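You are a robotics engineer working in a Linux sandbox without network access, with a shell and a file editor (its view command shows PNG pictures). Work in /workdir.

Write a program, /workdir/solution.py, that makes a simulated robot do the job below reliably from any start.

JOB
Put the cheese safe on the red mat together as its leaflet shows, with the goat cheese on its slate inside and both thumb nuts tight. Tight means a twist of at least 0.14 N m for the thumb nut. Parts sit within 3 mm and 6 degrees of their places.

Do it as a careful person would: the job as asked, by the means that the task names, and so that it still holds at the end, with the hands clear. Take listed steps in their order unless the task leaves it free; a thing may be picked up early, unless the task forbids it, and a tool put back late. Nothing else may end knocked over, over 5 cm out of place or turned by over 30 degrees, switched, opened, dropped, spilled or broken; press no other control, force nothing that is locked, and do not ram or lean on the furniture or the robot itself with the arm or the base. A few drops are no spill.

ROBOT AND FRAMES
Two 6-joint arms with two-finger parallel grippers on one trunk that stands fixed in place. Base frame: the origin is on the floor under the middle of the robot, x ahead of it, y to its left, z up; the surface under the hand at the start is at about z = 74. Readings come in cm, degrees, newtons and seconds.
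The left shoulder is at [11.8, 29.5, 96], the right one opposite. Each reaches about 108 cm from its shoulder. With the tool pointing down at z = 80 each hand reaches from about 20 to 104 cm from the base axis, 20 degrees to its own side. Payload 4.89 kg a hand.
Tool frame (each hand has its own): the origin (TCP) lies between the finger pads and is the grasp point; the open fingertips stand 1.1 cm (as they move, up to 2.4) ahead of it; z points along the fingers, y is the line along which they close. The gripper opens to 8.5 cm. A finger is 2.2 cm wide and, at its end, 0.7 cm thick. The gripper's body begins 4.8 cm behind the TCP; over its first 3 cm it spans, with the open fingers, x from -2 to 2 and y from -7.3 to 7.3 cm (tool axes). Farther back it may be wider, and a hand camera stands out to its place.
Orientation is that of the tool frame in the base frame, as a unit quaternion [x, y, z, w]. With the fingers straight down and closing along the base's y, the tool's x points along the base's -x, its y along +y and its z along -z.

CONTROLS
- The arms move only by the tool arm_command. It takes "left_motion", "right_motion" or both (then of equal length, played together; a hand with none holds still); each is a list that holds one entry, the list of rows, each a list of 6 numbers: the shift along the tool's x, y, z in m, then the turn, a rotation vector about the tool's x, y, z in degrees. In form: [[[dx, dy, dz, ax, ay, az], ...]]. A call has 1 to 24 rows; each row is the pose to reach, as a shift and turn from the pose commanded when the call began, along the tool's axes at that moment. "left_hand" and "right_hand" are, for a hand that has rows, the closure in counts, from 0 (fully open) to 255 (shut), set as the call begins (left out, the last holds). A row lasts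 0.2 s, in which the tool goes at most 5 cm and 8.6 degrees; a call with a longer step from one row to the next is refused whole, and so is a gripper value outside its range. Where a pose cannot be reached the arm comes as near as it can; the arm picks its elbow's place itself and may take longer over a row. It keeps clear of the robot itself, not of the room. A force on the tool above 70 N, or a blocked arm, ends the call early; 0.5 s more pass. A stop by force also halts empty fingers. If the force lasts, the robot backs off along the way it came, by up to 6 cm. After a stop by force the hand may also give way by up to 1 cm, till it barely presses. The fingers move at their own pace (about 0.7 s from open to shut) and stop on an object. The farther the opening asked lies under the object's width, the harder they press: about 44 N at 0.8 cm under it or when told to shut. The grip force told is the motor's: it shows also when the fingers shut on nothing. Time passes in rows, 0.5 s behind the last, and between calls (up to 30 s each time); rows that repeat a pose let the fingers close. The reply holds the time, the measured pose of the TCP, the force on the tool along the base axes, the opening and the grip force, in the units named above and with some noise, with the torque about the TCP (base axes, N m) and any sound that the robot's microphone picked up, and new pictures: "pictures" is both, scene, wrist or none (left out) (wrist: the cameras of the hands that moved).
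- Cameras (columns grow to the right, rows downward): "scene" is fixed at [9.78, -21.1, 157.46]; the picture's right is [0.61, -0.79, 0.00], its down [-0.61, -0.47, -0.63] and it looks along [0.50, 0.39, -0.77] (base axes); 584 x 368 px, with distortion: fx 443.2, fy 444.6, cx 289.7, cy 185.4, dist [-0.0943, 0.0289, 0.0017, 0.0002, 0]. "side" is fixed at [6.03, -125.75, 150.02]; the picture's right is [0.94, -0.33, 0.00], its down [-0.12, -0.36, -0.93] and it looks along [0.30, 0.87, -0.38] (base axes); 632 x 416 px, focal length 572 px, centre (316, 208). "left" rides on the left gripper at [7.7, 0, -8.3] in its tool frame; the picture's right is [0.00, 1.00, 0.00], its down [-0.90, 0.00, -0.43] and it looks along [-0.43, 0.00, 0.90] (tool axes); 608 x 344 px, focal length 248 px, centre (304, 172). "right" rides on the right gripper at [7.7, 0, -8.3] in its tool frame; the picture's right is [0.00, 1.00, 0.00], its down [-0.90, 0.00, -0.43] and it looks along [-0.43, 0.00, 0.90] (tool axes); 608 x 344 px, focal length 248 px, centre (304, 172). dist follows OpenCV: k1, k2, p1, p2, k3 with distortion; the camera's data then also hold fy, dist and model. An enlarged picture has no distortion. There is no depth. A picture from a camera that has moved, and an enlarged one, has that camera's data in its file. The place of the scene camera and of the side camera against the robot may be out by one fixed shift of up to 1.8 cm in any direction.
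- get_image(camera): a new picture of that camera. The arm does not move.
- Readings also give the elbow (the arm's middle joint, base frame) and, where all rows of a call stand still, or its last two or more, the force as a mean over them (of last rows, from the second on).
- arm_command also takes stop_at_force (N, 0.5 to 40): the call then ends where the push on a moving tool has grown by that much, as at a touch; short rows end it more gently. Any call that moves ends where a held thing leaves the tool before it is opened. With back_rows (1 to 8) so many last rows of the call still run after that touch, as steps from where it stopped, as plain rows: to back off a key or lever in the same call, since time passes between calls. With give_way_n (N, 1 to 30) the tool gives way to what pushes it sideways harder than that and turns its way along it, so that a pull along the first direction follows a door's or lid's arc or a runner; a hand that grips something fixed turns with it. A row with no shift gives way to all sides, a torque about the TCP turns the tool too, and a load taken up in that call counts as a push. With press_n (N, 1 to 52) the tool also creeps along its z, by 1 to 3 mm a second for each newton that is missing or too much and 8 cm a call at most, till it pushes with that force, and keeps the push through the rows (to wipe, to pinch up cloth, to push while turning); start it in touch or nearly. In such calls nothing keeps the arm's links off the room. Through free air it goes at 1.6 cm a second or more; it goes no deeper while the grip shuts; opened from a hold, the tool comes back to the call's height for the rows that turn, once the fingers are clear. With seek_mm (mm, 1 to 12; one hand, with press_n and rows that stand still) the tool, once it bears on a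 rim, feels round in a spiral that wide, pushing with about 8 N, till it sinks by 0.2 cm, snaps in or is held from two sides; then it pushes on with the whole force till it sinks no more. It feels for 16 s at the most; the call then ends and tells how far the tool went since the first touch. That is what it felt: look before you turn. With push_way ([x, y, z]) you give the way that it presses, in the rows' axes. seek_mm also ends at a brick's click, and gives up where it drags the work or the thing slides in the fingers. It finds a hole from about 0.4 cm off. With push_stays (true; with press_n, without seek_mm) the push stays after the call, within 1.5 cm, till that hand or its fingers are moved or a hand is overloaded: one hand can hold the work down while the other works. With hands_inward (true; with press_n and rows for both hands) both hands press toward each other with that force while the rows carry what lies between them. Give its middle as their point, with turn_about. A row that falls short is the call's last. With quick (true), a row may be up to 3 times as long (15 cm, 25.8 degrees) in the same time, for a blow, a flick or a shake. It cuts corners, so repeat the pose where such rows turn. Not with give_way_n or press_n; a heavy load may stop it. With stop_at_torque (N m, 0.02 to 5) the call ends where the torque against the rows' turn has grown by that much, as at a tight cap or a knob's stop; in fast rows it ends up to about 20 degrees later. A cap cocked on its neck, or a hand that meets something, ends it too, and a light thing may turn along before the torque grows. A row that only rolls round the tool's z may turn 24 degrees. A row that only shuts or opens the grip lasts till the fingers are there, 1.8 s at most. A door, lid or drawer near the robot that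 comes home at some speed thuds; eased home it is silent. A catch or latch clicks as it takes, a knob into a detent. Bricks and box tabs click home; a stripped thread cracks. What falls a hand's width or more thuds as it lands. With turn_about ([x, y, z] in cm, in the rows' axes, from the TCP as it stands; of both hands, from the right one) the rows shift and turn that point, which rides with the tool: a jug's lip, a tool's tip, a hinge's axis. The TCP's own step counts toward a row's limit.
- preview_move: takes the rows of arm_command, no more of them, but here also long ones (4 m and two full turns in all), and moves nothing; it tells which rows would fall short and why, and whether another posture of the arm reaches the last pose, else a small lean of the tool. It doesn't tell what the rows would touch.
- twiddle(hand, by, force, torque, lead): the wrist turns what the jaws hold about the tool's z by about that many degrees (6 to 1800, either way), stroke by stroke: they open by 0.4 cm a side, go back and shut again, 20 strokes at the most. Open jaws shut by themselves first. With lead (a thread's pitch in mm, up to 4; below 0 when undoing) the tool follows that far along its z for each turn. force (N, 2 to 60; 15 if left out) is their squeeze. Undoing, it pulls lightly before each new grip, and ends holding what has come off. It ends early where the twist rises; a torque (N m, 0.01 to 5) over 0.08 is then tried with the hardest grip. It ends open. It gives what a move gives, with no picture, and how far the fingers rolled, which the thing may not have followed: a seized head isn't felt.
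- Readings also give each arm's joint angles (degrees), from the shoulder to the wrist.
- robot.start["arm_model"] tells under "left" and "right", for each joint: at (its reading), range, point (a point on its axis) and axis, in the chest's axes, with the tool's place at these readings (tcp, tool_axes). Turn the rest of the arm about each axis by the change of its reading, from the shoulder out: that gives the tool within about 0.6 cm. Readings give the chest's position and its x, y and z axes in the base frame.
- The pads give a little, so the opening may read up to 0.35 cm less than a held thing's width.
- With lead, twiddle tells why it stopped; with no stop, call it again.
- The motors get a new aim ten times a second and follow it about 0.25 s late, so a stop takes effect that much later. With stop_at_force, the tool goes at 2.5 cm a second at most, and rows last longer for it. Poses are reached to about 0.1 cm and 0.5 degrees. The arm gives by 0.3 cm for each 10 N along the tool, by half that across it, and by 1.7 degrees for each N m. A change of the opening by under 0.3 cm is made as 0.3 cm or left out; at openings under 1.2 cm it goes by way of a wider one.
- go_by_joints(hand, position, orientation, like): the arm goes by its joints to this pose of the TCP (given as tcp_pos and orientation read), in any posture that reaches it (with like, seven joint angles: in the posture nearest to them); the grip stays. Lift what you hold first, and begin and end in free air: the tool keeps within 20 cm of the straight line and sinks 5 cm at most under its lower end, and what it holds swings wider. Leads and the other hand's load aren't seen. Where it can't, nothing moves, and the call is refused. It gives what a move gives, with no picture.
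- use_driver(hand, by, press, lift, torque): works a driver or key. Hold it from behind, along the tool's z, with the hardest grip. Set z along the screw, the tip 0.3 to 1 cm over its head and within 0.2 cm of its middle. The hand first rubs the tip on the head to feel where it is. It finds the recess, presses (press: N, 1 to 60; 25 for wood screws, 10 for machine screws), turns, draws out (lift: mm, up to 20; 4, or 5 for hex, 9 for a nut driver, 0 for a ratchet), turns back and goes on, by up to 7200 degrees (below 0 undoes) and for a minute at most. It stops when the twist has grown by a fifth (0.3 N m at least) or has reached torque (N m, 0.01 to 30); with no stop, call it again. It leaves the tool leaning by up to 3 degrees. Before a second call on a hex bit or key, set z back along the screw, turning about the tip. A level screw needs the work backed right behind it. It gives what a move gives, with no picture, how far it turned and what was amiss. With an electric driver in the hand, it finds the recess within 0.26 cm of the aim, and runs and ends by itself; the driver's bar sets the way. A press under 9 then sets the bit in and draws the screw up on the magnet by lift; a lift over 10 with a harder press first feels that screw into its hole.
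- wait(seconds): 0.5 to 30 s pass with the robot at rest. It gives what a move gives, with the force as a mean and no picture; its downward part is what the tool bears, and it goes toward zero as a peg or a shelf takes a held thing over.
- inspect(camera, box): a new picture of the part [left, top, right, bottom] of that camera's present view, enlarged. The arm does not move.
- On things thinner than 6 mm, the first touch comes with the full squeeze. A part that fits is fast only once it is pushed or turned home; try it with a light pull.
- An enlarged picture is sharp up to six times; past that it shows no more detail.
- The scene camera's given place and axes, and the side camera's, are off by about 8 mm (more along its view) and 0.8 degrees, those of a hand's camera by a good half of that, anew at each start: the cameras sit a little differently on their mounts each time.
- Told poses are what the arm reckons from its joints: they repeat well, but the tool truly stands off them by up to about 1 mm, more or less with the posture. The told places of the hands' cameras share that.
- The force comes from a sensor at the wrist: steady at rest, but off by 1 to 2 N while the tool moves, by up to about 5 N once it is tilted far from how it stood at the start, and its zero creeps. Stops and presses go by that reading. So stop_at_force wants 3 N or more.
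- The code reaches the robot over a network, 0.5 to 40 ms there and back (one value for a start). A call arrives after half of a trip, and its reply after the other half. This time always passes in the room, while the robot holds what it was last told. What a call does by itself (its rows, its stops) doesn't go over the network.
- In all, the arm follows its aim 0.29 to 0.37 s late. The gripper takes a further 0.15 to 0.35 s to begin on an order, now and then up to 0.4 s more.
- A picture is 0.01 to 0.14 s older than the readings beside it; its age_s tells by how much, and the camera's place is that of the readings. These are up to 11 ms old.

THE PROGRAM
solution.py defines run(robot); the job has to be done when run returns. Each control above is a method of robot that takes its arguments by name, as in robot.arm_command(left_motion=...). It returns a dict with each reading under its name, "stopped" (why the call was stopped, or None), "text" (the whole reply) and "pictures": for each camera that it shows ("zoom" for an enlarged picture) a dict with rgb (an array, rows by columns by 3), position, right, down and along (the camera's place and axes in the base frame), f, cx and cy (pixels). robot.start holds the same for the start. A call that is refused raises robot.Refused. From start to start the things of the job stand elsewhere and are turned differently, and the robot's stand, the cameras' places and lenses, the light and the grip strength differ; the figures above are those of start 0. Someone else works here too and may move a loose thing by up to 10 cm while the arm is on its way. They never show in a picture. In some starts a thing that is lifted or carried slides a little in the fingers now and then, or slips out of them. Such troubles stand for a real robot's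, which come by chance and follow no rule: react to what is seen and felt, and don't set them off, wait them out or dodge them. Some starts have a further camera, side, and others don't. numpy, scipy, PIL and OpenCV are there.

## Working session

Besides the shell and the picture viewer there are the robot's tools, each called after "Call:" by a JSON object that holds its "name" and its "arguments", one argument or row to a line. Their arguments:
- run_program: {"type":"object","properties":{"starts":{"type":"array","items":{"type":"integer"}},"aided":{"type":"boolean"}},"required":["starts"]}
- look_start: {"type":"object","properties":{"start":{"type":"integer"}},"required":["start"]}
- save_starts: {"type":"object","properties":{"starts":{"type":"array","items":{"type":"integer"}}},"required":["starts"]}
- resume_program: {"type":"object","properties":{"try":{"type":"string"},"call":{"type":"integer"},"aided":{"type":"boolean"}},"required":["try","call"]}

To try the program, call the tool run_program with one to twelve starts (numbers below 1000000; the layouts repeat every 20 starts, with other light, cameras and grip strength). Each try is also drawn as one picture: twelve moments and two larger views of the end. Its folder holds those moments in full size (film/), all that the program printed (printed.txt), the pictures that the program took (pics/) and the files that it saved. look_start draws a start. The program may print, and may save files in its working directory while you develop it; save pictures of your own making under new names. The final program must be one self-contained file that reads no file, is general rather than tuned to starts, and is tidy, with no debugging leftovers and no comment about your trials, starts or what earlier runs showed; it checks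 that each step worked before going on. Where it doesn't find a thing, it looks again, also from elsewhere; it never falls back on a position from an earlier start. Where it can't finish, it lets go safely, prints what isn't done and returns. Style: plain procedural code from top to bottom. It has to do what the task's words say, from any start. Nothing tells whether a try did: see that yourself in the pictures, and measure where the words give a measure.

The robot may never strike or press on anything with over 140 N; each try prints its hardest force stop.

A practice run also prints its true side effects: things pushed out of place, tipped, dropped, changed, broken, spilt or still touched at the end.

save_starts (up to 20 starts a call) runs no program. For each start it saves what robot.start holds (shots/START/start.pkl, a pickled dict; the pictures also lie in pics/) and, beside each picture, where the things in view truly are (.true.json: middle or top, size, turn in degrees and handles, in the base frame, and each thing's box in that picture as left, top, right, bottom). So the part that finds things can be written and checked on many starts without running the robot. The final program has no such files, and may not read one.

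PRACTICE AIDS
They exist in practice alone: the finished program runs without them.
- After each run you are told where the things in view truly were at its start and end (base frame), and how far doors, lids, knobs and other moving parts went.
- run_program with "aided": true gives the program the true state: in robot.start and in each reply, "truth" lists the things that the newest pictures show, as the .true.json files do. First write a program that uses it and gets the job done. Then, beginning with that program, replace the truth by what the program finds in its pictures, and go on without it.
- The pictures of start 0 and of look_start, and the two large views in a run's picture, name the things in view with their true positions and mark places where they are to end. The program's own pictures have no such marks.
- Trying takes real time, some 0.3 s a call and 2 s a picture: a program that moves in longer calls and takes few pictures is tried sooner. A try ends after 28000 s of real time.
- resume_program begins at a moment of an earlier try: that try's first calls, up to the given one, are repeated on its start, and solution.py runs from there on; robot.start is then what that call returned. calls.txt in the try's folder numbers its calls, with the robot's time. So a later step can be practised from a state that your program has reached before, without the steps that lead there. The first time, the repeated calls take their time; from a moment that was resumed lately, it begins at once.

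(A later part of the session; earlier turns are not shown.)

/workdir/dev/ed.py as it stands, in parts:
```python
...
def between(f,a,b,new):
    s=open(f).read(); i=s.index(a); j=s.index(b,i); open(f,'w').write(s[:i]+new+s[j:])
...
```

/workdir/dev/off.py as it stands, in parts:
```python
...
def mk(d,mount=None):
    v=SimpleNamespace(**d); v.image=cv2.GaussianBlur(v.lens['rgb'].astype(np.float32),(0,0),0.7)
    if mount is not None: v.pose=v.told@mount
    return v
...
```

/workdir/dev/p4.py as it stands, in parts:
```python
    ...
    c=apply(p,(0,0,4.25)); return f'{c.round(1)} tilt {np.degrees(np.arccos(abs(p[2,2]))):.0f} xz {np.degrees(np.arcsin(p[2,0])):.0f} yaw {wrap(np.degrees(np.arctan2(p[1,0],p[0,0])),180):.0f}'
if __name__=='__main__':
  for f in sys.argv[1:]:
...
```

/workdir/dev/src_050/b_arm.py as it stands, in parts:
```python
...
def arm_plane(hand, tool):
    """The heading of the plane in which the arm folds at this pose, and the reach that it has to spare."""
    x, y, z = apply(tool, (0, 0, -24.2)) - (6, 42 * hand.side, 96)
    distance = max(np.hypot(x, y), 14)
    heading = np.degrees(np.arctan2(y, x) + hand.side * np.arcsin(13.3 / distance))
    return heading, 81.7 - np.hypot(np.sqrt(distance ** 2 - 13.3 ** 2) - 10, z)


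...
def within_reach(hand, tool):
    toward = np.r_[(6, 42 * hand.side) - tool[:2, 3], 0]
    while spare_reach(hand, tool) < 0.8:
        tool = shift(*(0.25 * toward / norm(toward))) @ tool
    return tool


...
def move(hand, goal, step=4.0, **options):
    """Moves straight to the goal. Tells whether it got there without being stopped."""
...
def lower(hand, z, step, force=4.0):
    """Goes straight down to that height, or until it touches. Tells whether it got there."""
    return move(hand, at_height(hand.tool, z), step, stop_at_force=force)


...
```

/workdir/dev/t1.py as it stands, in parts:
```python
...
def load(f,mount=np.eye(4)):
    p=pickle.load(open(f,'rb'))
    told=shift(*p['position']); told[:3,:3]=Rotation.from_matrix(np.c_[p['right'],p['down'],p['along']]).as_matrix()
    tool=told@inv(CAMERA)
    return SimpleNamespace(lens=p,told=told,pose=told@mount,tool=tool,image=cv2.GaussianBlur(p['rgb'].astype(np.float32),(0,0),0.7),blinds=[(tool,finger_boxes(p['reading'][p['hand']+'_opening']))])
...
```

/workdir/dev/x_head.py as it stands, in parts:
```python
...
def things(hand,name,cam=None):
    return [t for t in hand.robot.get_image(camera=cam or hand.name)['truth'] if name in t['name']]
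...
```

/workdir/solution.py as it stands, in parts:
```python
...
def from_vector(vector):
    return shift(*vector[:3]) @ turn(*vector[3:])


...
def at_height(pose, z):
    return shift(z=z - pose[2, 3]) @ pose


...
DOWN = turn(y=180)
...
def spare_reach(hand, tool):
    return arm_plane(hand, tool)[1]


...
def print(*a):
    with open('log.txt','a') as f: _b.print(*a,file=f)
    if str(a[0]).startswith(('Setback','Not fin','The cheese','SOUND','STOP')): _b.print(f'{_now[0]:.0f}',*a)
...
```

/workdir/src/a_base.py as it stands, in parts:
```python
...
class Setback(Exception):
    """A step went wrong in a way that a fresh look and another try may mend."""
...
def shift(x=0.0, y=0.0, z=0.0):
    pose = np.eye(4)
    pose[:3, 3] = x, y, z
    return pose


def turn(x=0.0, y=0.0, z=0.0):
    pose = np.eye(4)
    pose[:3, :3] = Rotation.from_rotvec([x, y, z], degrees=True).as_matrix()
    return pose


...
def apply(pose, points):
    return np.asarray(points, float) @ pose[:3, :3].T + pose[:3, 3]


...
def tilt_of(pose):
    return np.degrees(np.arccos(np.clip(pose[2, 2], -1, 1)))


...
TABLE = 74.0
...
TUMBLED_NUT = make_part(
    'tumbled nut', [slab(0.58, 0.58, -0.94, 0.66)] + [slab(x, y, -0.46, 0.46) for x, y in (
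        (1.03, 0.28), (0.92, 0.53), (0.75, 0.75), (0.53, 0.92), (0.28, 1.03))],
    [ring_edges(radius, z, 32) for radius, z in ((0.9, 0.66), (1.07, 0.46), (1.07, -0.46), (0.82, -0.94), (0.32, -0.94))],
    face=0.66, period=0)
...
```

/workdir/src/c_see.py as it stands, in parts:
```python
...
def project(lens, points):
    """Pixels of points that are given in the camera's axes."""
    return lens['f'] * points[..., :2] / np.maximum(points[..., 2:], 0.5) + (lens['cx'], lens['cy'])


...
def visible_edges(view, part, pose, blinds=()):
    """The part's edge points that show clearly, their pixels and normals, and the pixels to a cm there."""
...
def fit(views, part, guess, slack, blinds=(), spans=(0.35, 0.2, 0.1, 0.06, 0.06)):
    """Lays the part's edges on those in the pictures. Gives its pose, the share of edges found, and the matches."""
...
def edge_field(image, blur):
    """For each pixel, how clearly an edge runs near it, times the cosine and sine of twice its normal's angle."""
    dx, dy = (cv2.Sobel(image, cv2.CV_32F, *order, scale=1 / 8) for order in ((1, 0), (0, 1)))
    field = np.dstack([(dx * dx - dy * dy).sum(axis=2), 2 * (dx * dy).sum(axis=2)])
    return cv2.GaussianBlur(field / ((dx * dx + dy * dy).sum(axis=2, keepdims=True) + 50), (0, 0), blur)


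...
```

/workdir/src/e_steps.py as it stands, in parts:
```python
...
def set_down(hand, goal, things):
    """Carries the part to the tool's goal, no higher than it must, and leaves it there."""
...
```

View /tmp/a.jpg

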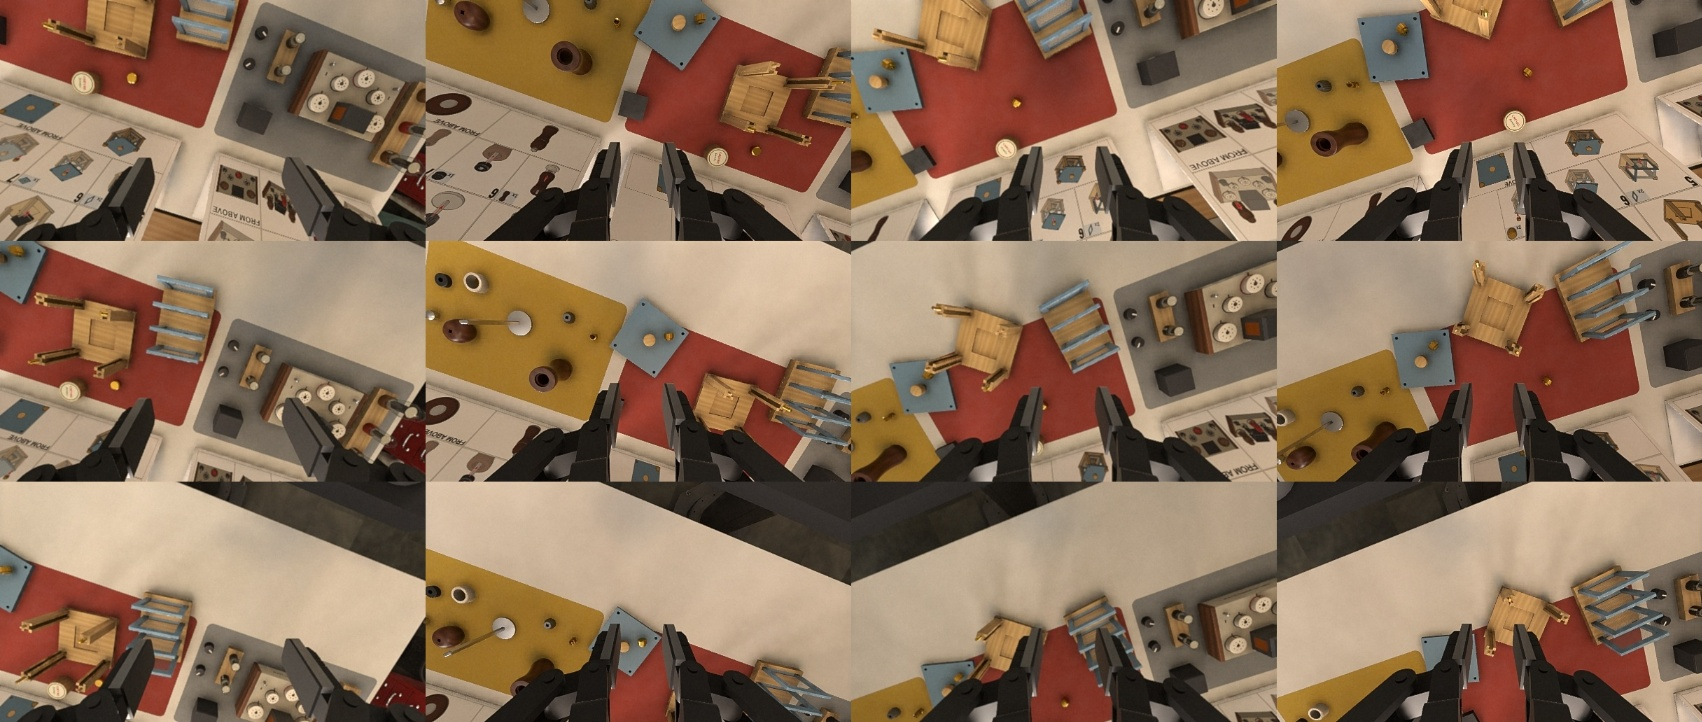

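```bash
cd /workdir/runs/058_start108; awk '$2>315 && $2<445' calls.txt | tr '\n' ';' | cut -c1-2500; echo; ls pics | head -5; ls film; python - <<'E'
import pickle,cv2,numpy as np
ims=[]
for n in (5,6):
    vs=pickle.load(open(f'nut{n}.pkl','rb'))[0]
    ims.append(np.hstack([cv2.resize(v['lens']['rgb'],(400,226)) for v in vs]))
cv2.imwrite('/tmp/a.jpg',np.vstack(ims)[:,:,::-1])
E
```

```text
152 318.1 s arm_command;153 318.1 s inspect;154 321.7 s arm_command;155 326.6 s arm_command;156 331.3 s arm_command;157 335.9 s arm_command;158 340.1 s arm_command;159 342.6 s arm_command;160 344.5 s arm_command;161 346.2 s arm_command;162 350.1 s arm_command;163 354.8 s arm_command;164 356.9 s arm_command;165 359.1 s arm_command;166 361.4 s arm_command;167 364.0 s arm_command;168 365.9 s arm_command;169 368.0 s arm_command;170 369.4 s arm_command;171 373.5 s arm_command;172 375.4 s arm_command;173 379.2 s arm_command;174 379.2 s inspect;175 382.7 s arm_command;176 382.7 s inspect;177 386.2 s arm_command;178 386.2 s inspect;179 389.7 s arm_command;180 389.7 s inspect;181 395.5 s arm_command;182 397.1 s arm_command;183 399.9 s arm_command;184 403.3 s arm_command;185 408.0 s arm_command;186 408.0 s inspect;187 413.1 s arm_command;188 413.1 s inspect;189 414.9 s arm_command;190 417.1 s arm_command;191 419.4 s arm_command;192 421.2 s arm_command;193 423.7 s arm_command;194 425.2 s arm_command;195 428.0 s arm_command;196 430.3 s arm_command;197 433.8 s wait;198 435.1 s arm_command;199 439.1 s arm_command;200 442.8 s arm_command;201 442.8 s get_image;

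000_left.json
000_left.png
000_right.json
000_right.png
000_scene.json
00_0s.png
01_51s.png
02_106s.png
03_178s.png
04_284s.png
05_439s.png
06_605s.png
07_794s.png
08_988s.png
09_1221s.png
10_1508s.png
11_1796s.png
```

View /workdir/runs/058_start108/film.png

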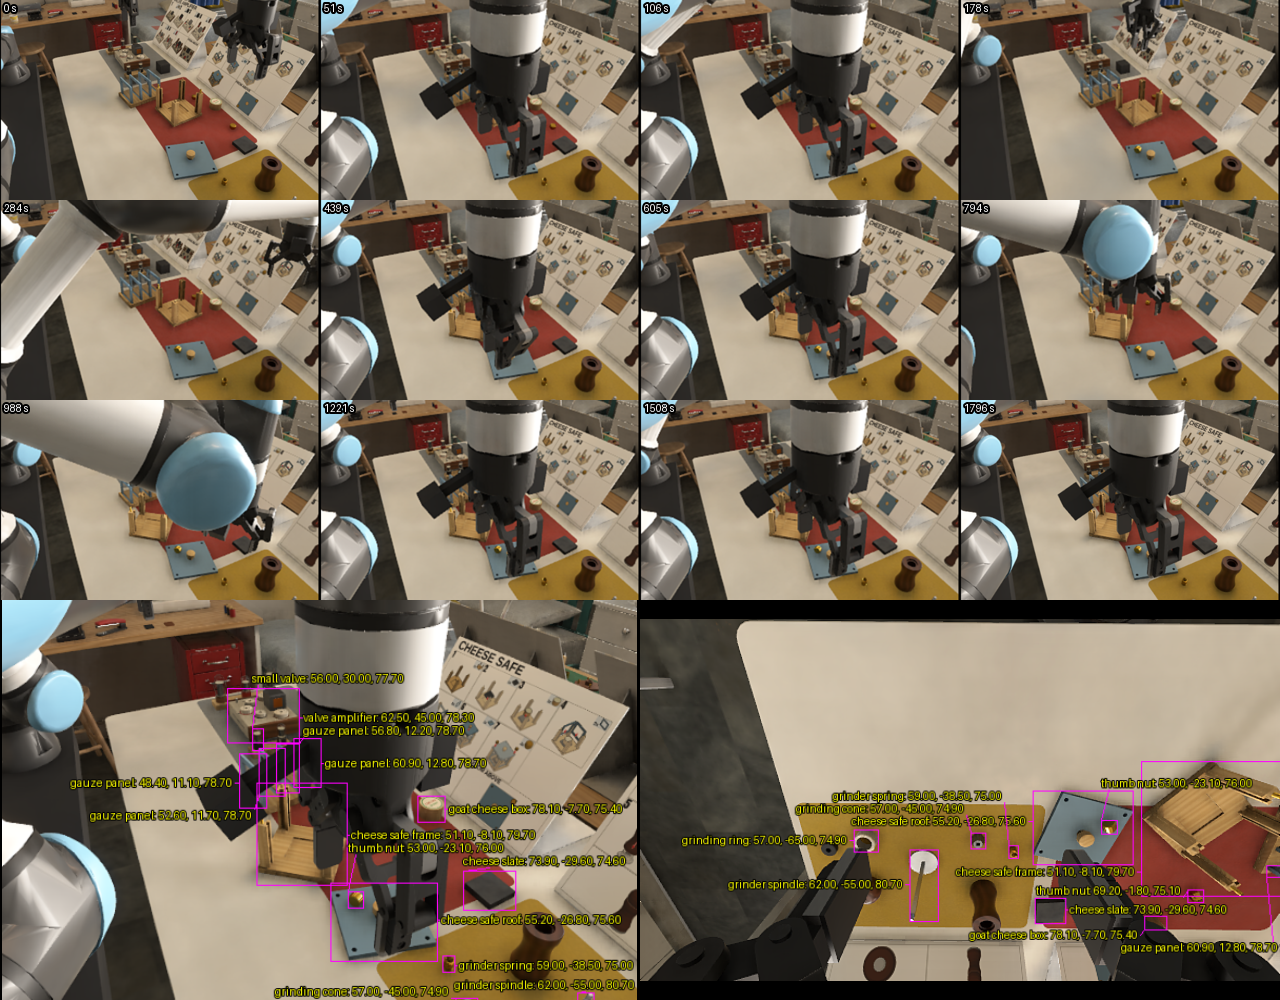

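```bash
cd /workdir; cat dev/off.py; cat dev/ed.py; python - <<'E'
import sys; sys.path.insert(0,'.')
from solution import *
h=SimpleNamespace(side=1)
g=from_vector([74.51,0.77,76.81,3.57,24.83,-16.08])@DOWN
for z in (76.8,80,83,86,90.8): print(z,spare_reach(h,at_height(g,z)))
E
```

```text
import sys,pickle,time,glob
src=''.join(open('/workdir/src/'+f).read() for f in('a_base.py','b_arm.py','c_see.py','d_find.py'))
exec(src)
cv2.setNumThreads(1)
np.set_printoptions(precision=3,suppress=True,linewidth=200)
def mk(d,mount=None):
    v=SimpleNamespace(**d); v.image=cv2.GaussianBlur(v.lens['rgb'].astype(np.float32),(0,0),0.7)
    if mount is not None: v.pose=v.told@mount
    return v
def rundir(s): return glob.glob(f'/workdir/runs/01[456]_start{s}')[0]
def survey_data(s,mounts=None):
    v,t=pickle.load(open(rundir(s)+'/survey.pkl','rb'))
    return [mk(d,mounts and mounts[d['hand']]) for d in v],t
def calib_data(s): return [mk(d) for d in pickle.load(open(rundir(s)+'/calib.pkl','rb'))]
def true_poses(t,name): return [shift(*x['centre'][:2],x['foot_top_z'][0])@turn(z=x['yaw']) for x in t if x['name']==name]
def draw(m,pose,k=2,im=None):
    if im is None: im=cv2.resize(m.view.lens['rgb'][:,:,::-1],None,fx=k,fy=k,interpolation=cv2.INTER_CUBIC)
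    u=project(m.view.lens,apply(inv(m.view.pose)@pose,m.points)); e=edge_errors(m,m.view.pose,pose)
    ok=(m.weight>0.15)&(abs(e)<0.03+0.5/m.scale)
    for p,o in zip(u,ok): cv2.circle(im,(int((p[0]*k-.5)*16),int((p[1]*k-.5)*16)),18,(0,255,0) if o else (255,0,255),-1,cv2.LINE_AA,4)
    return im
def sub(f,a,b,n=1):
    s=open(f).read(); assert s.count(a)>=1,(f,a); assert n!=1 or s.count(a)==1,(f,a,s.count(a)); open(f,'w').write(s.replace(a,b))
def between(f,a,b,new):
    s=open(f).read(); i=s.index(a); j=s.index(b,i); open(f,'w').write(s[:i]+new+s[j:])
A,B,C,D,E,Z=['/workdir/src/'+f for f in('a_base.py','b_arm.py','c_see.py','d_find.py','e_steps.py','z_debug.py')]
```

```bash
cd /workdir; cat log.txt | tail -5; rm -f log.txt; awk '$1>=159 && $1<=170' runs/058_start108/calls.txt
```

```text
76.8 2.7513761271323176
80 2.5759678412617006
83 2.2946679035832744
86 1.9014970965782965
90.8 1.0439900188232656
159 342.6 s arm_command
160 344.5 s arm_command
161 346.2 s arm_command
162 350.1 s arm_command
163 354.8 s arm_command
164 356.9 s arm_command
165 359.1 s arm_command
166 361.4 s arm_command
167 364.0 s arm_command
168 365.9 s arm_command
169 368.0 s arm_command
170 369.4 s arm_command
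```

```bash
cd /workdir; cp solution.py dev/sol_058.py; cat > solution.py <<'E'
def run(robot):
    s=robot.start
    print(s['time'],s['left_tcp_pos'],s['left_orientation'],s['left_joint angles'],s['stopped'])
    r=robot.get_image(camera='scene')
    import cv2; cv2.imwrite('s.jpg',r['pictures']['scene']['rgb'][:,:,::-1])
E
```

```text
(no output)
```

Call:
{"name": "resume_program", "arguments": {
  "try": "058_start108",
  "call": 161
}}

```text
start 108: the program ran to its end; ended at 346 s after 1 calls; force stops 0; side effects: cs nut1 is still touched; picture: runs/059_start108/film.png
truly, at the start (base frame, cm): cheese safe frame middle [63.4, -4.3, 79.7], turned -84.0 degrees; cheese slate middle [73.9, -29.6, 74.6], turned -85.0 degrees; goat cheese box middle [78.1, -7.7, 75.4], turned 12.0 degrees; gauze panel middle [48.4, 11.1, 78.7], turned -82.0 degrees; gauze panel middle [52.6, 11.7, 78.7], turned -82.0 degrees; gauze panel middle [56.8, 12.2, 78.7], turned -82.0 degrees; gauze panel middle [60.9, 12.8, 78.7], turned -82.0 degrees; cheese safe roof middle [55.2, -26.8, 75.6], turned 165.0 degrees; thumb nut middle [76.2, -20.7, 74.8], turned 52.0 degrees; thumb nut middle [73.9, 1.0, 74.8], turned 98.0 degrees; small valve middle [56.0, 30.0, 77.7], turned -125.0 degrees; grinder body middle [69.0, -43.5, 78.3], turned -90.0 degrees; panel holder middle [54.7, 12.0, 74.8], turned -82.0 degrees; control knob middle [56.0, 23.7, 74.9], turned -30.0 degrees; small valve middle [62.0, 30.0, 77.7], turned -40.0 degrees; control knob middle [62.5, 23.7, 74.9], turned -130.0 degrees
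truly, at the end (base frame, cm): cheese safe frame middle [63.4, -4.3, 79.7], turned -84.0 degrees; cheese slate middle [73.9, -29.6, 74.6], turned -85.0 degrees; goat cheese box middle [78.1, -7.7, 75.4], turned 12.0 degrees; gauze panel middle [48.4, 11.1, 78.7], turned -82.0 degrees; gauze panel middle [52.6, 11.7, 78.7], turned -82.0 degrees; gauze panel middle [56.8, 12.2, 78.7], turned -82.0 degrees; gauze panel middle [60.9, 12.8, 78.7], turned -82.0 degrees; cheese safe roof middle [55.2, -26.8, 75.6], turned 165.0 degrees; thumb nut middle [53.0, -23.1, 76.0], turned -62.0 degrees; thumb nut middle [73.7, 1.0, 84.7], turned 99.0 degrees; leaflet middle [93.6, -5.6, 87.3], turned -90.0 degrees; panel holder middle [54.7, 12.0, 74.8], turned -82.0 degrees; control knob middle [62.5, 23.7, 74.9], turned -130.0 degrees; transformer cover middle [73.0, 28.5, 76.3], turned -90.0 degrees; control knob middle [56.0, 23.7, 74.9], turned -30.0 degrees; small valve middle [62.0, 30.0, 77.7], turned -40.0 degrees
346.2 [74.57, 0.73, 86.8] [0.137, 0.966, 0.03, -0.215] [20.8, 77.5, 0.0, 1.1, 53.6, 88.0, 4.1] None
```

```bash
cd /workdir; python - <<'E'
exec(open('dev/ed.py').read())
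between(B,'def arm_plane','def spare_reach','''def arm_plane(hand, tool):
    """The heading of the plane in which the arm folds at this pose, and the reach that it has to spare."""
    wrist = apply(tool, (0, 0, -24.2)) - (6, 42 * hand.side, 96)
    heading = np.arctan2(wrist[1], wrist[0]) + hand.side * np.arcsin(13.3 / max(norm(wrist[:2]), 14))
    across = np.array([-np.sin(heading), np.cos(heading), 0])
    link = np.cross(tool[:3, 2], across)
    return np.degrees(heading), 81.7 - norm(np.cross(wrist - 10 * link / norm(link), across))


''')
between(E,'def set_down','    lower(hand, goal[2, 3] + 0.15','''def set_down(hand, goal, things):
    """Carries the part to the tool's goal, no higher than it must, and leaves it there."""
    way = np.linspace(hand.tool[:2, 3], goal[:2, 3], 12)
    height = things[norm(things[:, None, :2] - way, axis=2).min(axis=1) < 11, 2].max(initial=TABLE + 2) - TABLE + 2.5
    move(hand, shift(z=1.5) @ hand.tool, 0.5)
    z = max(hand.tool[2, 3], goal[2, 3] + height)
    if not move(hand, within_reach(hand, at_height(hand.tool, z)), 2.5):
        raise Setback(f'the {hand.part.name} could not be lifted clear')
    move(hand, at_height(goal, z), 3.0)
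''')
E
python - <<'E'
exec(open('/workdir/dev/off.py').read())
h=SimpleNamespace(side=1)
g=shift(74.57,0.73,86.8); g[:3,:3]=Rotation.from_quat([0.137, 0.966, 0.03, -0.215]).as_matrix()
print(arm_plane(h,g))
true=lambda e: 81.7-np.sqrt(42.5**2+39.2**2+2*42.5*39.2*np.cos(np.radians(e)))
print(arm_plane(h,shift(51.33,48.49,107.66)@DOWN),true(106))
h.side=-1; print(arm_plane(h,shift(55.9,-3.9,106.89)@DOWN),true(81))
E
```

```text
(np.float64(-20.848107900558535), np.float64(-0.006545226943387661))
(np.float64(25.032231314124473), np.float64(32.408889163000495)) 32.461129882807434
(np.float64(25.132330316488463), np.float64(19.499596567586998)) 19.537876182404695
```

```bash
cd /workdir; cat dev/p8.py; for d in runs/05[4-8]*; do echo $d; grep -h "^NUT" $d/log.txt | awk '{k=$4" "$5" "$6; if(!(k in s)){s[k]=1; print}}' | cut -c1-130; done; nproc
```

```text
exec(open('/workdir/dev/off.py').read())
rows=[]
for f in sys.argv[1:]:
    vs,spot,bl,r=pickle.load(open(f,'rb')); ims=[]
    for d in vs:
        v=mk(d); im=v.lens['rgb'][:,:,::-1].copy()
        if r is not None:
            for p in visible_edges(v,TUMBLED_NUT,r,bl)[1]: cv2.circle(im,(int(p[0]),int(p[1])),1,(0,255,0),-1)
        ims.append(im[42:302,154:454])
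    rows.append(np.hstack(ims))
cv2.imwrite('/tmp/a.jpg',np.vstack(rows))
runs/054_start105
runs/055_start105
runs/056_start105
runs/057_start104
NUT 1 t=1604 [74.75  2.75 74.02] (array([74.83,  2.9 , 74.65]), array([-0.01, -0.  , -1.  ]))
NUT 2 t=1690 [41.75 -6.   74.05] (array([41.86, -6.3 , 75.18]), array([-0.01, -1.  ,  0.01]))
runs/058_start106
NUT 1 t=212 [78.25 -8.   74.04] None
NUT 2 t=234 [ 53.   -26.5   74.04] None
NUT 3 t=255 [ 53.75 -38.5   74.04] None
NUT 4 t=277 [ 46.25 -34.5   74.04] None
NUT 5 t=298 [39.25 -4.5  74.04] (array([39.32, -4.62, 74.96]), array([-0.,  0.,  1.]))
NUT 7 t=503 [71.   -8.75 74.04] (array([71.01, -8.73, 74.94]), array([0.01, 0.  , 1.  ]))
NUT 8 t=606 [78.5  -8.75 74.04] None
NUT 9 t=628 [ 46.25 -34.25  74.04] None
NUT 10 t=650 [ 53.75 -38.    74.04] None
NUT 11 t=672 [54. 31. 74.] None
NUT 12 t=694 [ 73.25 -34.25  74.04] None
NUT 13 t=752 [ 53.25 -26.5   74.04] None
NUT 16 t=817 [ 72.5  -34.5   74.04] None
NUT 17 t=839 [ 53.5  -38.25  74.04] None
NUT 18 t=898 [78.   -8.5  74.04] None
NUT 19 t=920 [ 53.   -27.25  74.04] None
NUT 20 t=942 [ 46.5  -33.75  74.04] None
NUT 21 t=964 [ 54.   -37.5   74.04] None
NUT 22 t=985 [ 57.5  -33.75  74.04] None
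runs/058_start107
NUT 1 t=233 [50.5   9.75 73.99] (array([50.17,  9.88, 75.18]), array([-0.97, -0.23,  0.  ]))
NUT 2 t=321 [ 43.75 -21.75  74.03] None
NUT 4 t=433 [50.5  10.   73.99] (array([50.16,  9.88, 75.08]), array([-0.98, -0.21,  0.01]))
NUT 5 t=531 [39.5  22.75 73.99] (array([39.55, 22.75, 74.91]), array([0.  , 0.01, 1.  ]))
NUT 6 t=624 [42.   24.25 73.99] (array([41.98, 24.46, 74.62]), array([-0., -0., -1.]))
NUT 7 t=699 [39.75  1.75 73.99] (array([40.06,  1.79, 75.15]), array([-0.02, -1.  ,  0.02]))
NUT 9 t=865 [40.5   3.25 73.99] (array([40.35,  3.12, 75.12]), array([-0.65, -0.76,  0.  ]))
NUT 10 t=967 [41.5   4.25 73.99] (array([41.44,  4.38, 74.89]), array([0., 0., 1.]))
runs/058_start108
NUT 1 t=228 [ 52.75 -23.25  74.05] None
NUT 2 t=250 [ 55.25 -27.    74.05] None
NUT 3 t=273 [ 59.   -38.5   74.05] None
NUT 4 t=295 [ 78.5  -34.75  74.05] None
NUT 5 t=318 [73.75  1.   74.02] (array([73.78,  0.99, 74.9 ]), array([ 0., -0.,  1.]))
NUT 6 t=390 [39.   -2.25 74.05] (array([39.09, -2.54, 74.99]), array([-0., -0.,  1.]))
NUT 7 t=497 [ 52.75 -23.5   74.05] None
NUT 8 t=519 [ 55.   -28.    74.05] None
NUT 9 t=541 [ 51.75 -34.    74.05] None
NUT 10 t=563 [ 59.   -37.25  74.05] None
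NUT 11 t=585 [ 51.   -15.    74.05] None
NUT 12 t=647 [ 53.   -23.25  74.05] None
NUT 13 t=669 [ 59.5  -37.75  74.05] None
NUT 14 t=691 [ 77.5  -34.5   74.05] None
NUT 15 t=713 [ 51.25 -34.25  74.05] None
NUT 16 t=735 [ 55.5  -27.75  74.05] None
NUT 19 t=842 [ 51.25 -34.5   74.05] None
NUT 21 t=886 [ 59.25 -37.75  74.05] None
NUT 23 t=969 [ 55.5  -27.    74.05] None
NUT 25 t=1013 [ 51.25 -34.75  74.05] None
NUT 26 t=1035 [ 77.25 -34.75  74.05] None
NUT 28 t=1119 [ 55.25 -27.75  74.05] None
NUT 29 t=1142 [ 58.75 -37.25  74.05] None
NUT 30 t=1164 [ 78.   -34.25  74.05] None
NUT 34 t=1292 [ 77.75 -34.5   74.05] None
NUT 35 t=1314 [ 55.5  -27.5   74.05] None
NUT 41 t=1487 [ 58.75 -38.5   74.05] None
NUT 45 t=1615 [ 51.   -34.75  74.05] None
NUT 46 t=1638 [58.5  31.25 74.02] None
runs/058_start109
NUT 1 t=221 [ 54.25 -28.5   74.05] None
NUT 2 t=242 [44.75 -9.   74.05] None
NUT 3 t=265 [ 52.25 -55.    74.05] None
NUT 4 t=285 [ 37.75 -11.    74.05] None
NUT 5 t=310 [48.25 16.75 74.  ] (array([48.28, 17.04, 74.91]), array([0.01, 0.  , 1.  ]))
NUT 6 t=406 [44.75 -8.75 74.05] None
NUT 7 t=428 [ 38.   -11.75  74.05] None
NUT 8 t=452 [27.75 18.25 74.  ] (array([27.84, 18.43, 74.92]), array([0.01, 0.  , 1.  ]))
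NUT 9 t=546 [28.   18.25 74.  ] (array([27.92, 18.36, 74.91]), array([ 0., -0.,  1.]))
NUT 10 t=640 [62.25 15.   74.  ] (array([62.26, 14.95, 75.15]), array([1.  , 0.01, 0.  ]))
NUT 17 t=904 [ 72.75 -24.25  74.05] None
NUT 19 t=949 [54. 41. 74.] None
2grep: runs/054_start105/log.txt: No such file or directory
```

```bash
cd /workdir; cat > dev/n1.py <<'E'
exec(open('/workdir/dev/off.py').read())
def attitudes(step):
    return [turn(z=yaw) @ turn(y=tilt) for tilt in range(0, 181, step)
            for yaw in np.linspace(0, 360, int(360 / step * np.sin(np.radians(tilt))) + 2)[1:]]
def nut_in(views, spot, blinds):
    space = spot[:3, 3] + 0.13 * np.mgrid[-12:13, -12:13, 4:23].reshape(3, -1).T
    layers = []
    for view in views:
        spots = project(view.lens, apply(inv(view.pose), space))
        layers.append((edge_field(view.image, 0.07 * view.lens['f'] / 33) @ np.complex64((1, 1j)), spots))
    tries = []
    for attitude in attitudes(18):
        pose, scores, count = shift(*space[len(space) // 2]) @ attitude, 0, 0
        for view, (field, spots) in zip(views, layers):
            _, marks, normals, _ = (a[::3] for a in visible_edges(view, TUMBLED_NUT, pose))
            at = (spots[:, None] + marks - spots[len(space) // 2]).astype(int)
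            scores += (field[at[..., 1].clip(0, field.shape[0] - 1), at[..., 0].clip(0, field.shape[1] - 1)] @ (normals[:, 0] - 1j * normals[:, 1]) ** 2).real
            count += len(marks)
        tries.append((scores.max() / count, shift(*space[scores.argmax()]) @ attitude))
    tries.sort(key=lambda item: -item[0])
    results = [fit(views, TUMBLED_NUT, pose, (0.5, 0.5, 0.5, 10, 10, 0.01), blinds, (0.2, 0.1, 0.06, 0.06)) for _, pose in tries[:8]]
    return results, tries
if __name__=='__main__':
  for f in sys.argv[1:]:
    vs,spot,bl,r=pickle.load(open(f,'rb')); t=time.time()
    res,tries=nut_in([mk(d) for d in vs],spot,bl)
    pose,share,m=max(res,key=lambda r:r[1])
    print(f[-22:],spot[:2,3],'old',None if r is None else (r[:3,3]-pose[:3,3],r[:3,2]),'| %.2f'%share,pose[:3,3],'tilt %.0f'%tilt_of(pose),np.round([x[1] for x in res],2),'%.2f'%tries[0][0],'%.1fs'%(time.time()-t),flush=True)
    pickle.dump((vs,spot,bl,pose),open('/tmp/n_'+f.replace('/','_')[-22:],'wb'))
E
(OMP_NUM_THREADS=1 python dev/n1.py runs/057_start104/nut?.pkl runs/058_start106/nut{1,2,3,4,5,7,8,11,12,22}.pkl runs/058_start107/nut{1,2,5,6,7,9}.pkl > /tmp/o1 &
OMP_NUM_THREADS=1 python dev/n1.py runs/058_start108/nut{1,2,3,4,5,7,9,11,46}.pkl runs/058_start109/nut{1,2,3,4,6,8,10,17,19}.pkl > /tmp/o2; wait); sed 's/array//g' /tmp/o1 /tmp/o2 | cut -c1-230
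```

```text
/057_start104/nut1.pkl [74.75  2.75] old (([0.003, 0.002, 0.   ]), ([-0.008, -0.003, -1.   ])) | 0.92 [74.826  2.902 74.645] tilt 179 [0.91 0.64 0.52 0.53 0.51 0.57 0.54 0.92] 0.34 5.9s
/057_start104/nut2.pkl [41.75 -6.  ] old (([-0.038, -0.104,  0.042]), ([-0.012, -1.   ,  0.009])) | 0.54 [41.903 -6.193 75.135] tilt 21 [0.54 0.52 0.49 0.49 0.49 0.44 0.46 0.53] 0.24 6.4s
/057_start104/nut3.pkl [41.75 -6.  ] old (([ 0.002, -0.   ,  0.002]), ([ 0.001, -0.005,  1.   ])) | 0.89 [41.756 -5.916 74.933] tilt 0 [0.88 0.89 0.89 0.88 0.73 0.89 0.56 0.88] 0.39 7.1s
/058_start106/nut1.pkl [78.25 -8.  ] old None | 0.89 [78.315 -8.52  75.204] tilt 57 [0.54 0.47 0.89 0.49 0.48 0.45 0.52 0.49] 0.25 6.7s
/058_start106/nut2.pkl [ 53.  -26.5] old None | 0.39 [ 52.845 -26.458  77.029] tilt 26 [0.35 0.39 0.38 0.36 0.33 0.35 0.38 0.34] 0.19 5.8s
/058_start106/nut3.pkl [ 53.75 -38.5 ] old None | 0.54 [ 53.824 -38.95   74.567] tilt 155 [0.47 0.49 0.54 0.49 0.44 0.39 0.46 0.49] 0.17 5.0s
/058_start106/nut4.pkl [ 46.25 -34.5 ] old None | 0.23 [ 47.452 -32.95   75.057] tilt 65 [0.23 0.17 0.19 0.2  0.17 0.16 0.19 0.18] 0.11 4.8s
/058_start106/nut5.pkl [39.25 -4.5 ] old (([ 0.006, -0.002,  0.001]), ([-0.004,  0.003,  1.   ])) | 0.90 [39.312 -4.618 74.957] tilt 0 [0.88 0.9  0.89 0.6  0.59 0.59 0.59 0.61] 0.35 5.2s
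/058_start106/nut7.pkl [71.   -8.75] old (([ 0.002, -0.   , -0.   ]), ([0.005, 0.001, 1.   ])) | 0.89 [71.007 -8.731 74.942] tilt 0 [0.89 0.78 0.68 0.87 0.62 0.6  0.65 0.57] 0.37 5.4s
/058_start106/nut8.pkl [78.5  -8.75] old None | 0.86 [78.331 -8.51  75.195] tilt 57 [0.5  0.52 0.47 0.52 0.55 0.48 0.86 0.53] 0.26 7.7s
058_start106/nut11.pkl [54. 31.] old None | 0.46 [55.484 31.86  75.217] tilt 108 [0.44 0.46 0.28 0.34 0.27 0.34 0.31 0.34] 0.17 7.8s
058_start106/nut12.pkl [ 73.25 -34.25] old None | 0.29 [ 72.615 -34.118  75.322] tilt 72 [0.23 0.29 0.18 0.16 0.18 0.17 0.17 0.14] 0.14 7.5s
058_start106/nut22.pkl [ 57.5  -33.75] old None | 0.28 [ 58.541 -32.153  75.059] tilt 117 [0.18 0.22 0.15 0.19 0.28 0.11 0.15 0.22] 0.14 6.5s
/058_start107/nut1.pkl [50.5   9.75] old (([ 0.008, -0.004,  0.008]), ([-0.973, -0.233,  0.005])) | 0.71 [50.164  9.886 75.17 ] tilt 89 [0.43 0.71 0.38 0.34 0.32 0.46 0.4  0.24] 0.12 7.5s
/058_start107/nut2.pkl [ 43.75 -21.75] old None | 0.41 [ 43.956 -20.999  76.913] tilt 21 [0.41 0.39 0.37 0.37 0.35 0.36 0.34 0.34] 0.20 6.2s
/058_start107/nut5.pkl [39.5  22.75] old (([ 0.002,  0.003, -0.002]), ([0.003, 0.006, 1.   ])) | 0.88 [39.553 22.752 74.91 ] tilt 1 [0.88 0.55 0.86 0.87 0.54 0.53 0.86 0.54] 0.34 6.6s
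/058_start107/nut6.pkl [42.   24.25] old (([0.001, 0.   , 0.   ]), ([-0.004, -0.001, -1.   ])) | 0.93 [41.977 24.463 74.616] tilt 180 [0.93 0.64 0.52 0.54 0.52 0.54 0.57 0.52] 0.33 6.3s
/058_start107/nut7.pkl [39.75  1.75] old (([0.001, 0.006, 0.003]), ([-0.017, -1.   ,  0.017])) | 0.74 [40.057  1.789 75.144] tilt 88 [0.54 0.46 0.48 0.49 0.5  0.49 0.48 0.74] 0.21 5.9s
/058_start107/nut9.pkl [40.5   3.25] old (([-0.092, -0.068,  0.063]), ([-0.651, -0.759,  0.002])) | 0.50 [40.443  3.191 75.056] tilt 19 [0.46 0.49 0.48 0.5  0.49 0.48 0.48 0.45] 0.21 5.7s
/058_start108/nut1.pkl [ 52.75 -23.25] old None | 0.85 [ 52.875 -23.337  76.116] tilt 89 [0.85 0.46 0.5  0.46 0.47 0.44 0.43 0.5 ] 0.21 5.7s
/058_start108/nut2.pkl [ 55.25 -27.  ] old None | 0.38 [ 55.108 -27.081  76.976] tilt 26 [0.38 0.36 0.33 0.36 0.35 0.33 0.32 0.35] 0.20 6.1s
/058_start108/nut3.pkl [ 59.  -38.5] old None | 0.47 [ 58.624 -38.921  74.644] tilt 153 [0.47 0.47 0.46 0.45 0.47 0.34 0.38 0.41] 0.17 7.0s
/058_start108/nut4.pkl [ 78.5  -34.75] old None | 0.31 [ 77.706 -34.358  75.059] tilt 72 [0.26 0.25 0.2  0.31 0.18 0.18 0.19 0.15] 0.13 6.7s
/058_start108/nut5.pkl [73.75  1.  ] old (([ 0.001, -0.001, -0.   ]), ([ 0.002, -0.002,  1.   ])) | 0.82 [73.78   0.989 74.902] tilt 0 [0.82 0.55 0.53 0.55 0.55 0.82 0.61 0.55] 0.36 5.4s
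/058_start108/nut7.pkl [ 52.75 -23.5 ] old None | 0.86 [ 52.889 -23.338  76.085] tilt 90 [0.86 0.45 0.45 0.52 0.46 0.41 0.48 0.43] 0.20 4.7s
/058_start108/nut9.pkl [ 51.75 -34.  ] old None | 0.30 [ 50.374 -33.35   74.933] tilt 110 [0.25 0.22 0.22 0.26 0.2  0.21 0.3  0.15] 0.14 4.8s
058_start108/nut11.pkl [ 51. -15.] old None | 0.34 [ 51.758 -15.534  75.511] tilt 91 [0.29 0.3  0.24 0.33 0.29 0.31 0.34 0.26] 0.13 4.8s
058_start108/nut46.pkl [58.5  31.25] old None | 0.30 [56.936 31.563 75.558] tilt 108 [0.29 0.3  0.26 0.24 0.23 0.28 0.27 0.25] 0.17 4.8s
/058_start109/nut1.pkl [ 54.25 -28.5 ] old None | 0.50 [ 53.985 -28.986  74.628] tilt 158 [0.44 0.45 0.43 0.41 0.5  0.45 0.45 0.45] 0.17 6.8s
/058_start109/nut2.pkl [44.75 -9.  ] old None | 0.82 [44.693 -8.875 75.144] tilt 138 [0.81 0.82 0.59 0.42 0.4  0.44 0.52 0.42] 0.25 7.3s
/058_start109/nut3.pkl [ 52.25 -55.  ] old None | 0.26 [ 52.285 -55.263  75.504] tilt 15 [0.25 0.25 0.25 0.24 0.23 0.24 0.25 0.26] 0.17 7.4s
/058_start109/nut4.pkl [ 37.75 -11.  ] old None | 0.35 [ 37.972 -11.769  76.933] tilt 31 [0.31 0.31 0.32 0.35 0.29 0.3  0.31 0.3 ] 0.20 6.1s
/058_start109/nut6.pkl [44.75 -8.75] old None | 0.86 [44.69  -8.891 75.151] tilt 138 [0.85 0.86 0.43 0.42 0.59 0.44 0.54 0.49] 0.25 6.2s
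/058_start109/nut8.pkl [27.75 18.25] old (([-0.008, -0.003, -0.005]), ([0.01 , 0.001, 1.   ])) | 0.87 [27.852 18.436 74.925] tilt 0 [0.85 0.86 0.86 0.68 0.54 0.87 0.84 0.84] 0.37 7.3s
058_start109/nut10.pkl [62.25 15.  ] old (([-0.002,  0.   , -0.001]), ([1.   , 0.013, 0.005])) | 0.69 [62.259 14.948 75.148] tilt 90 [0.69 0.36 0.32 0.34 0.35 0.38 0.36 0.34] 0.13 7.0s
058_start109/nut17.pkl [ 72.75 -24.25] old None | 0.25 [ 74.292 -25.763  74.942] tilt 73 [0.2  0.23 0.25 0.17 0.16 0.16 0.16 0.13] 0.14 7.0s
058_start109/nut19.pkl [54. 41.] old None | 0.29 [55.299 41.079 76.654] tilt 98 [0.22 0.2  0.18 0.26 0.29 0.22 0.2  0.26] 0.10 6.3s
```

```bash
cd /workdir; cat > dev/n1.py <<'E'
exec(open('/workdir/dev/off.py').read())
def edge_scores(field, spots, normals):
    spots = spots.astype(int)
    seen = field[spots[..., 1].clip(0, field.shape[0] - 1), spots[..., 0].clip(0, field.shape[1] - 1)]
    return (seen * (normals[:, 0] - 1j * normals[:, 1]) ** 2).real
def nut_in(views, spot, blinds):
    space = spot[:3, 3] + 0.13 * np.mgrid[-10:11, -10:11, 4:23].reshape(3, -1).T
    fields = [edge_field(view.image, 0.06 * view.lens['f'] / 33) @ np.complex64((1, 1j)) for view in views]
    shifts = [project(view.lens, apply(inv(view.pose), space)) for view in views]
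    middle, results = len(space) // 2, []
    for tilt in range(0, 181, 18):
        tries = []
        for yaw in np.linspace(0, 360, int(24 * np.sin(np.radians(tilt))) + 2)[1:]:
            attitude, hits = turn(z=yaw) @ turn(y=tilt), []
            for view, field, pixels in zip(views, fields, shifts):
                _, spots, normals, _ = visible_edges(view, TUMBLED_NUT, shift(*space[middle]) @ attitude)
                hits.append(edge_scores(field, spots[::3] + (pixels - pixels[middle])[:, None], normals[::3]))
            scores = np.hstack(hits).mean(axis=1)
            tries.append((scores.max(), shift(*space[scores.argmax()]) @ attitude))
        results += [fit(views, TUMBLED_NUT, guess, (0.5, 0.5, 0.5, 10, 10, 0.01), blinds, (0.2, 0.1, 0.06, 0.06))
                    for _, guess in sorted(tries, key=lambda item: -item[0])[:3]]
    return results, tries
if __name__=='__main__':
  for f in sys.argv[1:]:
    vs,spot,bl,r=pickle.load(open(f,'rb')); t=time.time()
    res,tries=nut_in([mk(d) for d in vs],spot,bl)
    pose,share,m=max(res,key=lambda r:r[1])
    print(f[-18:],spot[:2,3],'old',None if r is None else (r[:3,2]),'| %.2f'%share,pose[:3,3],'tilt %.0f'%tilt_of(pose),[i for i,x in enumerate(res) if x[1]>max(share-.05,0.58)],'%.1fs'%(time.time()-t),flush=True)
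E
(OMP_NUM_THREADS=1 python dev/n1.py runs/057_start104/nut?.pkl runs/058_start106/nut{1,3,5,8,10,11,17,21}.pkl runs/058_start107/nut{1,4,6,7,9}.pkl > /tmp/o1 &
OMP_NUM_THREADS=1 python dev/n1.py runs/058_start108/nut{1,3,5,7,10,12,13,21}.pkl runs/058_start109/nut{1,2,6,10,11,12,13}.pkl > /tmp/o2; wait); sed 's/array//g' /tmp/o1 /tmp/o2 | cut -c1-230
```

```text
_start104/nut1.pkl [74.75  2.75] old [-0.008 -0.003 -1.   ] | 0.91 [74.829  2.903 74.645] tilt 179 [25, 26, 27, 28] 4.5s
_start104/nut2.pkl [41.75 -6.  ] old [-0.012 -1.     0.009] | 0.81 [41.863 -6.299 75.176] tilt 89 [13, 14] 4.6s
_start104/nut3.pkl [41.75 -6.  ] old [ 0.001 -0.005  1.   ] | 0.88 [41.752 -5.913 74.933] tilt 1 [0, 1, 2, 3] 5.1s
_start106/nut1.pkl [78.25 -8.  ] old None | 0.88 [78.31  -8.523 75.201] tilt 57 [7, 8] 5.4s
_start106/nut3.pkl [ 53.75 -38.5 ] old None | 0.51 [ 53.759 -38.84   74.578] tilt 158 [] 4.9s
_start106/nut5.pkl [39.25 -4.5 ] old [-0.004  0.003  1.   ] | 0.89 [39.313 -4.617 74.958] tilt 0 [0, 1] 4.5s
_start106/nut8.pkl [78.5  -8.75] old None | 0.88 [78.33  -8.511 75.195] tilt 57 [7, 8] 4.9s
start106/nut10.pkl [ 53.75 -38.  ] old None | 0.54 [ 53.525 -38.529  74.614] tilt 156 [] 5.3s
start106/nut11.pkl [54. 31.] old None | 0.42 [55.302 31.876 75.282] tilt 107 [] 6.1s
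start106/nut17.pkl [ 53.5  -38.25] old None | 0.53 [ 53.791 -38.637  74.574] tilt 178 [] 5.9s
start106/nut21.pkl [ 54.  -37.5] old None | 0.53 [ 53.716 -38.873  74.568] tilt 157 [] 5.7s
_start107/nut1.pkl [50.5   9.75] old [-0.973 -0.233  0.005] | 0.70 [50.17   9.88  75.179] tilt 90 [13, 14] 5.6s
_start107/nut4.pkl [50.5 10. ] old [-0.978 -0.208  0.013] | 0.68 [50.166  9.882 75.078] tilt 89 [14, 15] 5.6s
_start107/nut6.pkl [42.   24.25] old [-0.004 -0.001 -1.   ] | 0.93 [41.977 24.463 74.616] tilt 180 [25, 26, 27, 28] 5.6s
_start107/nut7.pkl [39.75  1.75] old [-0.017 -1.     0.017] | 0.76 [40.052  1.786 75.138] tilt 88 [13, 14] 5.5s
_start107/nut9.pkl [40.5   3.25] old [-0.651 -0.759  0.002] | 0.82 [40.351  3.123 75.119] tilt 90 [13] 5.4s
_start108/nut1.pkl [ 52.75 -23.25] old None | 0.85 [ 52.875 -23.337  76.116] tilt 89 [13, 14] 4.3s
_start108/nut3.pkl [ 59.  -38.5] old None | 0.48 [ 58.655 -38.448  74.597] tilt 156 [] 4.2s
_start108/nut5.pkl [73.75  1.  ] old [ 0.002 -0.002  1.   ] | 0.82 [73.78   0.989 74.902] tilt 0 [0] 4.6s
_start108/nut7.pkl [ 52.75 -23.5 ] old None | 0.87 [ 52.889 -23.338  76.085] tilt 90 [13, 14] 5.8s
start108/nut10.pkl [ 59.   -37.25] old None | 0.48 [ 59.337 -38.484  74.632] tilt 157 [] 5.0s
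start108/nut12.pkl [ 53.   -23.25] old None | 0.85 [ 52.86  -23.347  76.1  ] tilt 89 [13, 14] 5.2s
start108/nut13.pkl [ 59.5  -37.75] old None | 0.49 [ 58.462 -38.76   74.704] tilt 143 [] 5.6s
start108/nut21.pkl [ 59.25 -37.75] old None | 0.48 [ 59.314 -38.246  74.701] tilt 143 [] 5.8s
_start109/nut1.pkl [ 54.25 -28.5 ] old None | 0.47 [ 53.387 -28.714  74.744] tilt 138 [] 5.8s
_start109/nut2.pkl [44.75 -9.  ] old None | 0.82 [44.695 -8.871 75.142] tilt 138 [19, 20, 22, 23, 24] 5.9s
_start109/nut6.pkl [44.75 -8.75] old None | 0.86 [44.692 -8.888 75.149] tilt 138 [19, 20, 22, 23, 24] 5.4s
start109/nut10.pkl [62.25 15.  ] old [1.    0.013 0.005] | 0.69 [62.259 14.948 75.148] tilt 90 [13] 5.7s
start109/nut11.pkl [44.75 -9.  ] old None | 0.89 [44.683 -8.87  75.149] tilt 138 [19, 20, 22, 23, 24] 6.5s
start109/nut12.pkl [ 54.25 -28.5 ] old None | 0.46 [ 53.807 -28.329  74.585] tilt 159 [] 6.2s
start109/nut13.pkl [ 52.25 -55.  ] old None | 0.31 [ 52.215 -55.97   75.896] tilt 94 [] 6.1s
```

```bash
cd /workdir; python - <<'E'
import json,glob
for f in sorted(glob.glob('shots/*/pics/*scene.true.json'))[:4]:
    d=json.load(open(f)); L=d if isinstance(d,list) else d.get('things',d)
    for t in L:
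        if 'holder' in t['name']: print(f,t)
E
ls runs/039*/survey*.pkl runs/050*/survey*.pkl | head -50 | tr '\n' ' '; ls dev
```

```text
shots/0/pics/000_scene.true.json {'name': 'short valve holder', 'centre': [54.0, 40.0, 74.8], 'size': [3.8, 10.0, 1.6], 'yaw': -90.0, 'tilt': 0, 'foot_top_z': [74.0, 75.6], 'box': [175, 152, 215, 185]}
shots/1/pics/000_scene.true.json {'name': 'short valve holder', 'centre': [54.0, 35.0, 74.8], 'size': [3.8, 10.0, 1.6], 'yaw': -90.0, 'tilt': 0, 'foot_top_z': [74.0, 75.6], 'box': [194, 342, 264, 381]}
shots/10/pics/000_scene.true.json {'name': 'panel holder', 'centre': [48.2, 5.2, 74.8], 'size': [10.8, 15.2, 1.7], 'yaw': -107.0, 'tilt': 0, 'foot_top_z': [74.0, 75.7], 'box': [291, 138, 354, 184]}
shots/11/pics/000_scene.true.json {'name': 'short valve holder', 'centre': [69.0, 40.0, 74.8], 'size': [3.8, 10.0, 1.6], 'yaw': -90.0, 'tilt': 0, 'foot_top_z': [74.0, 75.6], 'box': [207, 278, 254, 305]}
runs/039_start56/survey1.pkl runs/039_start56/survey10.pkl runs/039_start56/survey2.pkl runs/039_start56/survey3.pkl runs/039_start56/survey4.pkl runs/039_start56/survey5.pkl runs/039_start56/survey6.pkl runs/039_start56/survey7.pkl runs/039_start56/survey8.pkl runs/039_start56/survey9.pkl runs/039_start57/survey1.pkl runs/039_start57/survey2.pkl runs/039_start57/survey3.pkl runs/039_start57/survey4.pkl runs/039_start58/survey1.pkl runs/039_start58/survey2.pkl runs/039_start58/survey3.pkl runs/039_start59/survey1.pkl runs/039_start59/survey2.pkl runs/050_start100/survey1.pkl runs/050_start100/survey2.pkl runs/050_start100/survey3.pkl runs/050_start101/survey1.pkl runs/050_start101/survey2.pkl runs/050_start101/survey3.pkl runs/050_start101/survey4.pkl runs/050_start101/survey5.pkl runs/050_start102/survey1.pkl runs/050_start102/survey2.pkl runs/050_start102/survey3.pkl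 runs/050_start102/survey4.pkl runs/050_start103/survey1.pkl runs/050_start103/survey2.pkl runs/050_start103/survey3.pkl runs/050_start103/survey4.pkl runs/050_start103/survey5.pkl runs/050_start103/survey6.pkl runs/050_start103/survey7.pkl runs/050_start104/survey1.pkl runs/050_start104/survey10.pkl runs/050_start104/survey11.pkl runs/050_start104/survey2.pkl runs/050_start104/survey3.pkl runs/050_start104/survey4.pkl runs/050_start104/survey5.pkl runs/050_start104/survey6.pkl runs/050_start104/survey7.pkl runs/050_start104/survey8.pkl runs/050_start104/survey9.pkl runs/050_start105/survey1.pkl build.sh
c1.py
c2.py
c3.py
c4.py
chk.py
drift.py
ed.py
f1.py
f2.py
f3.py
fit0.py
he0.pkl
lib0.py
mont.py
mounts.pkl
n1.py
n2.py
n3.py
n4.py
n5.py
n6.py
nuts.pkl
off.py
p1.py
p2.py
p3.py
p4.py
p5.py
p6.py
p7.py
p8.py
rp.py
s1.py
s2.py
sol_058.py
src_039
src_050
t1.py
tw.py
w1.py
x0.py
x1.py
x10.py
x11.py
x12.py
x13.py
x14.py
x15.py
x16.py
x17.py
x2.py
x3.py
x4.py
x5.py
x6.py
x7.py
x8.py
x9.py
x_head.py
xb.sh
xj.sh
```

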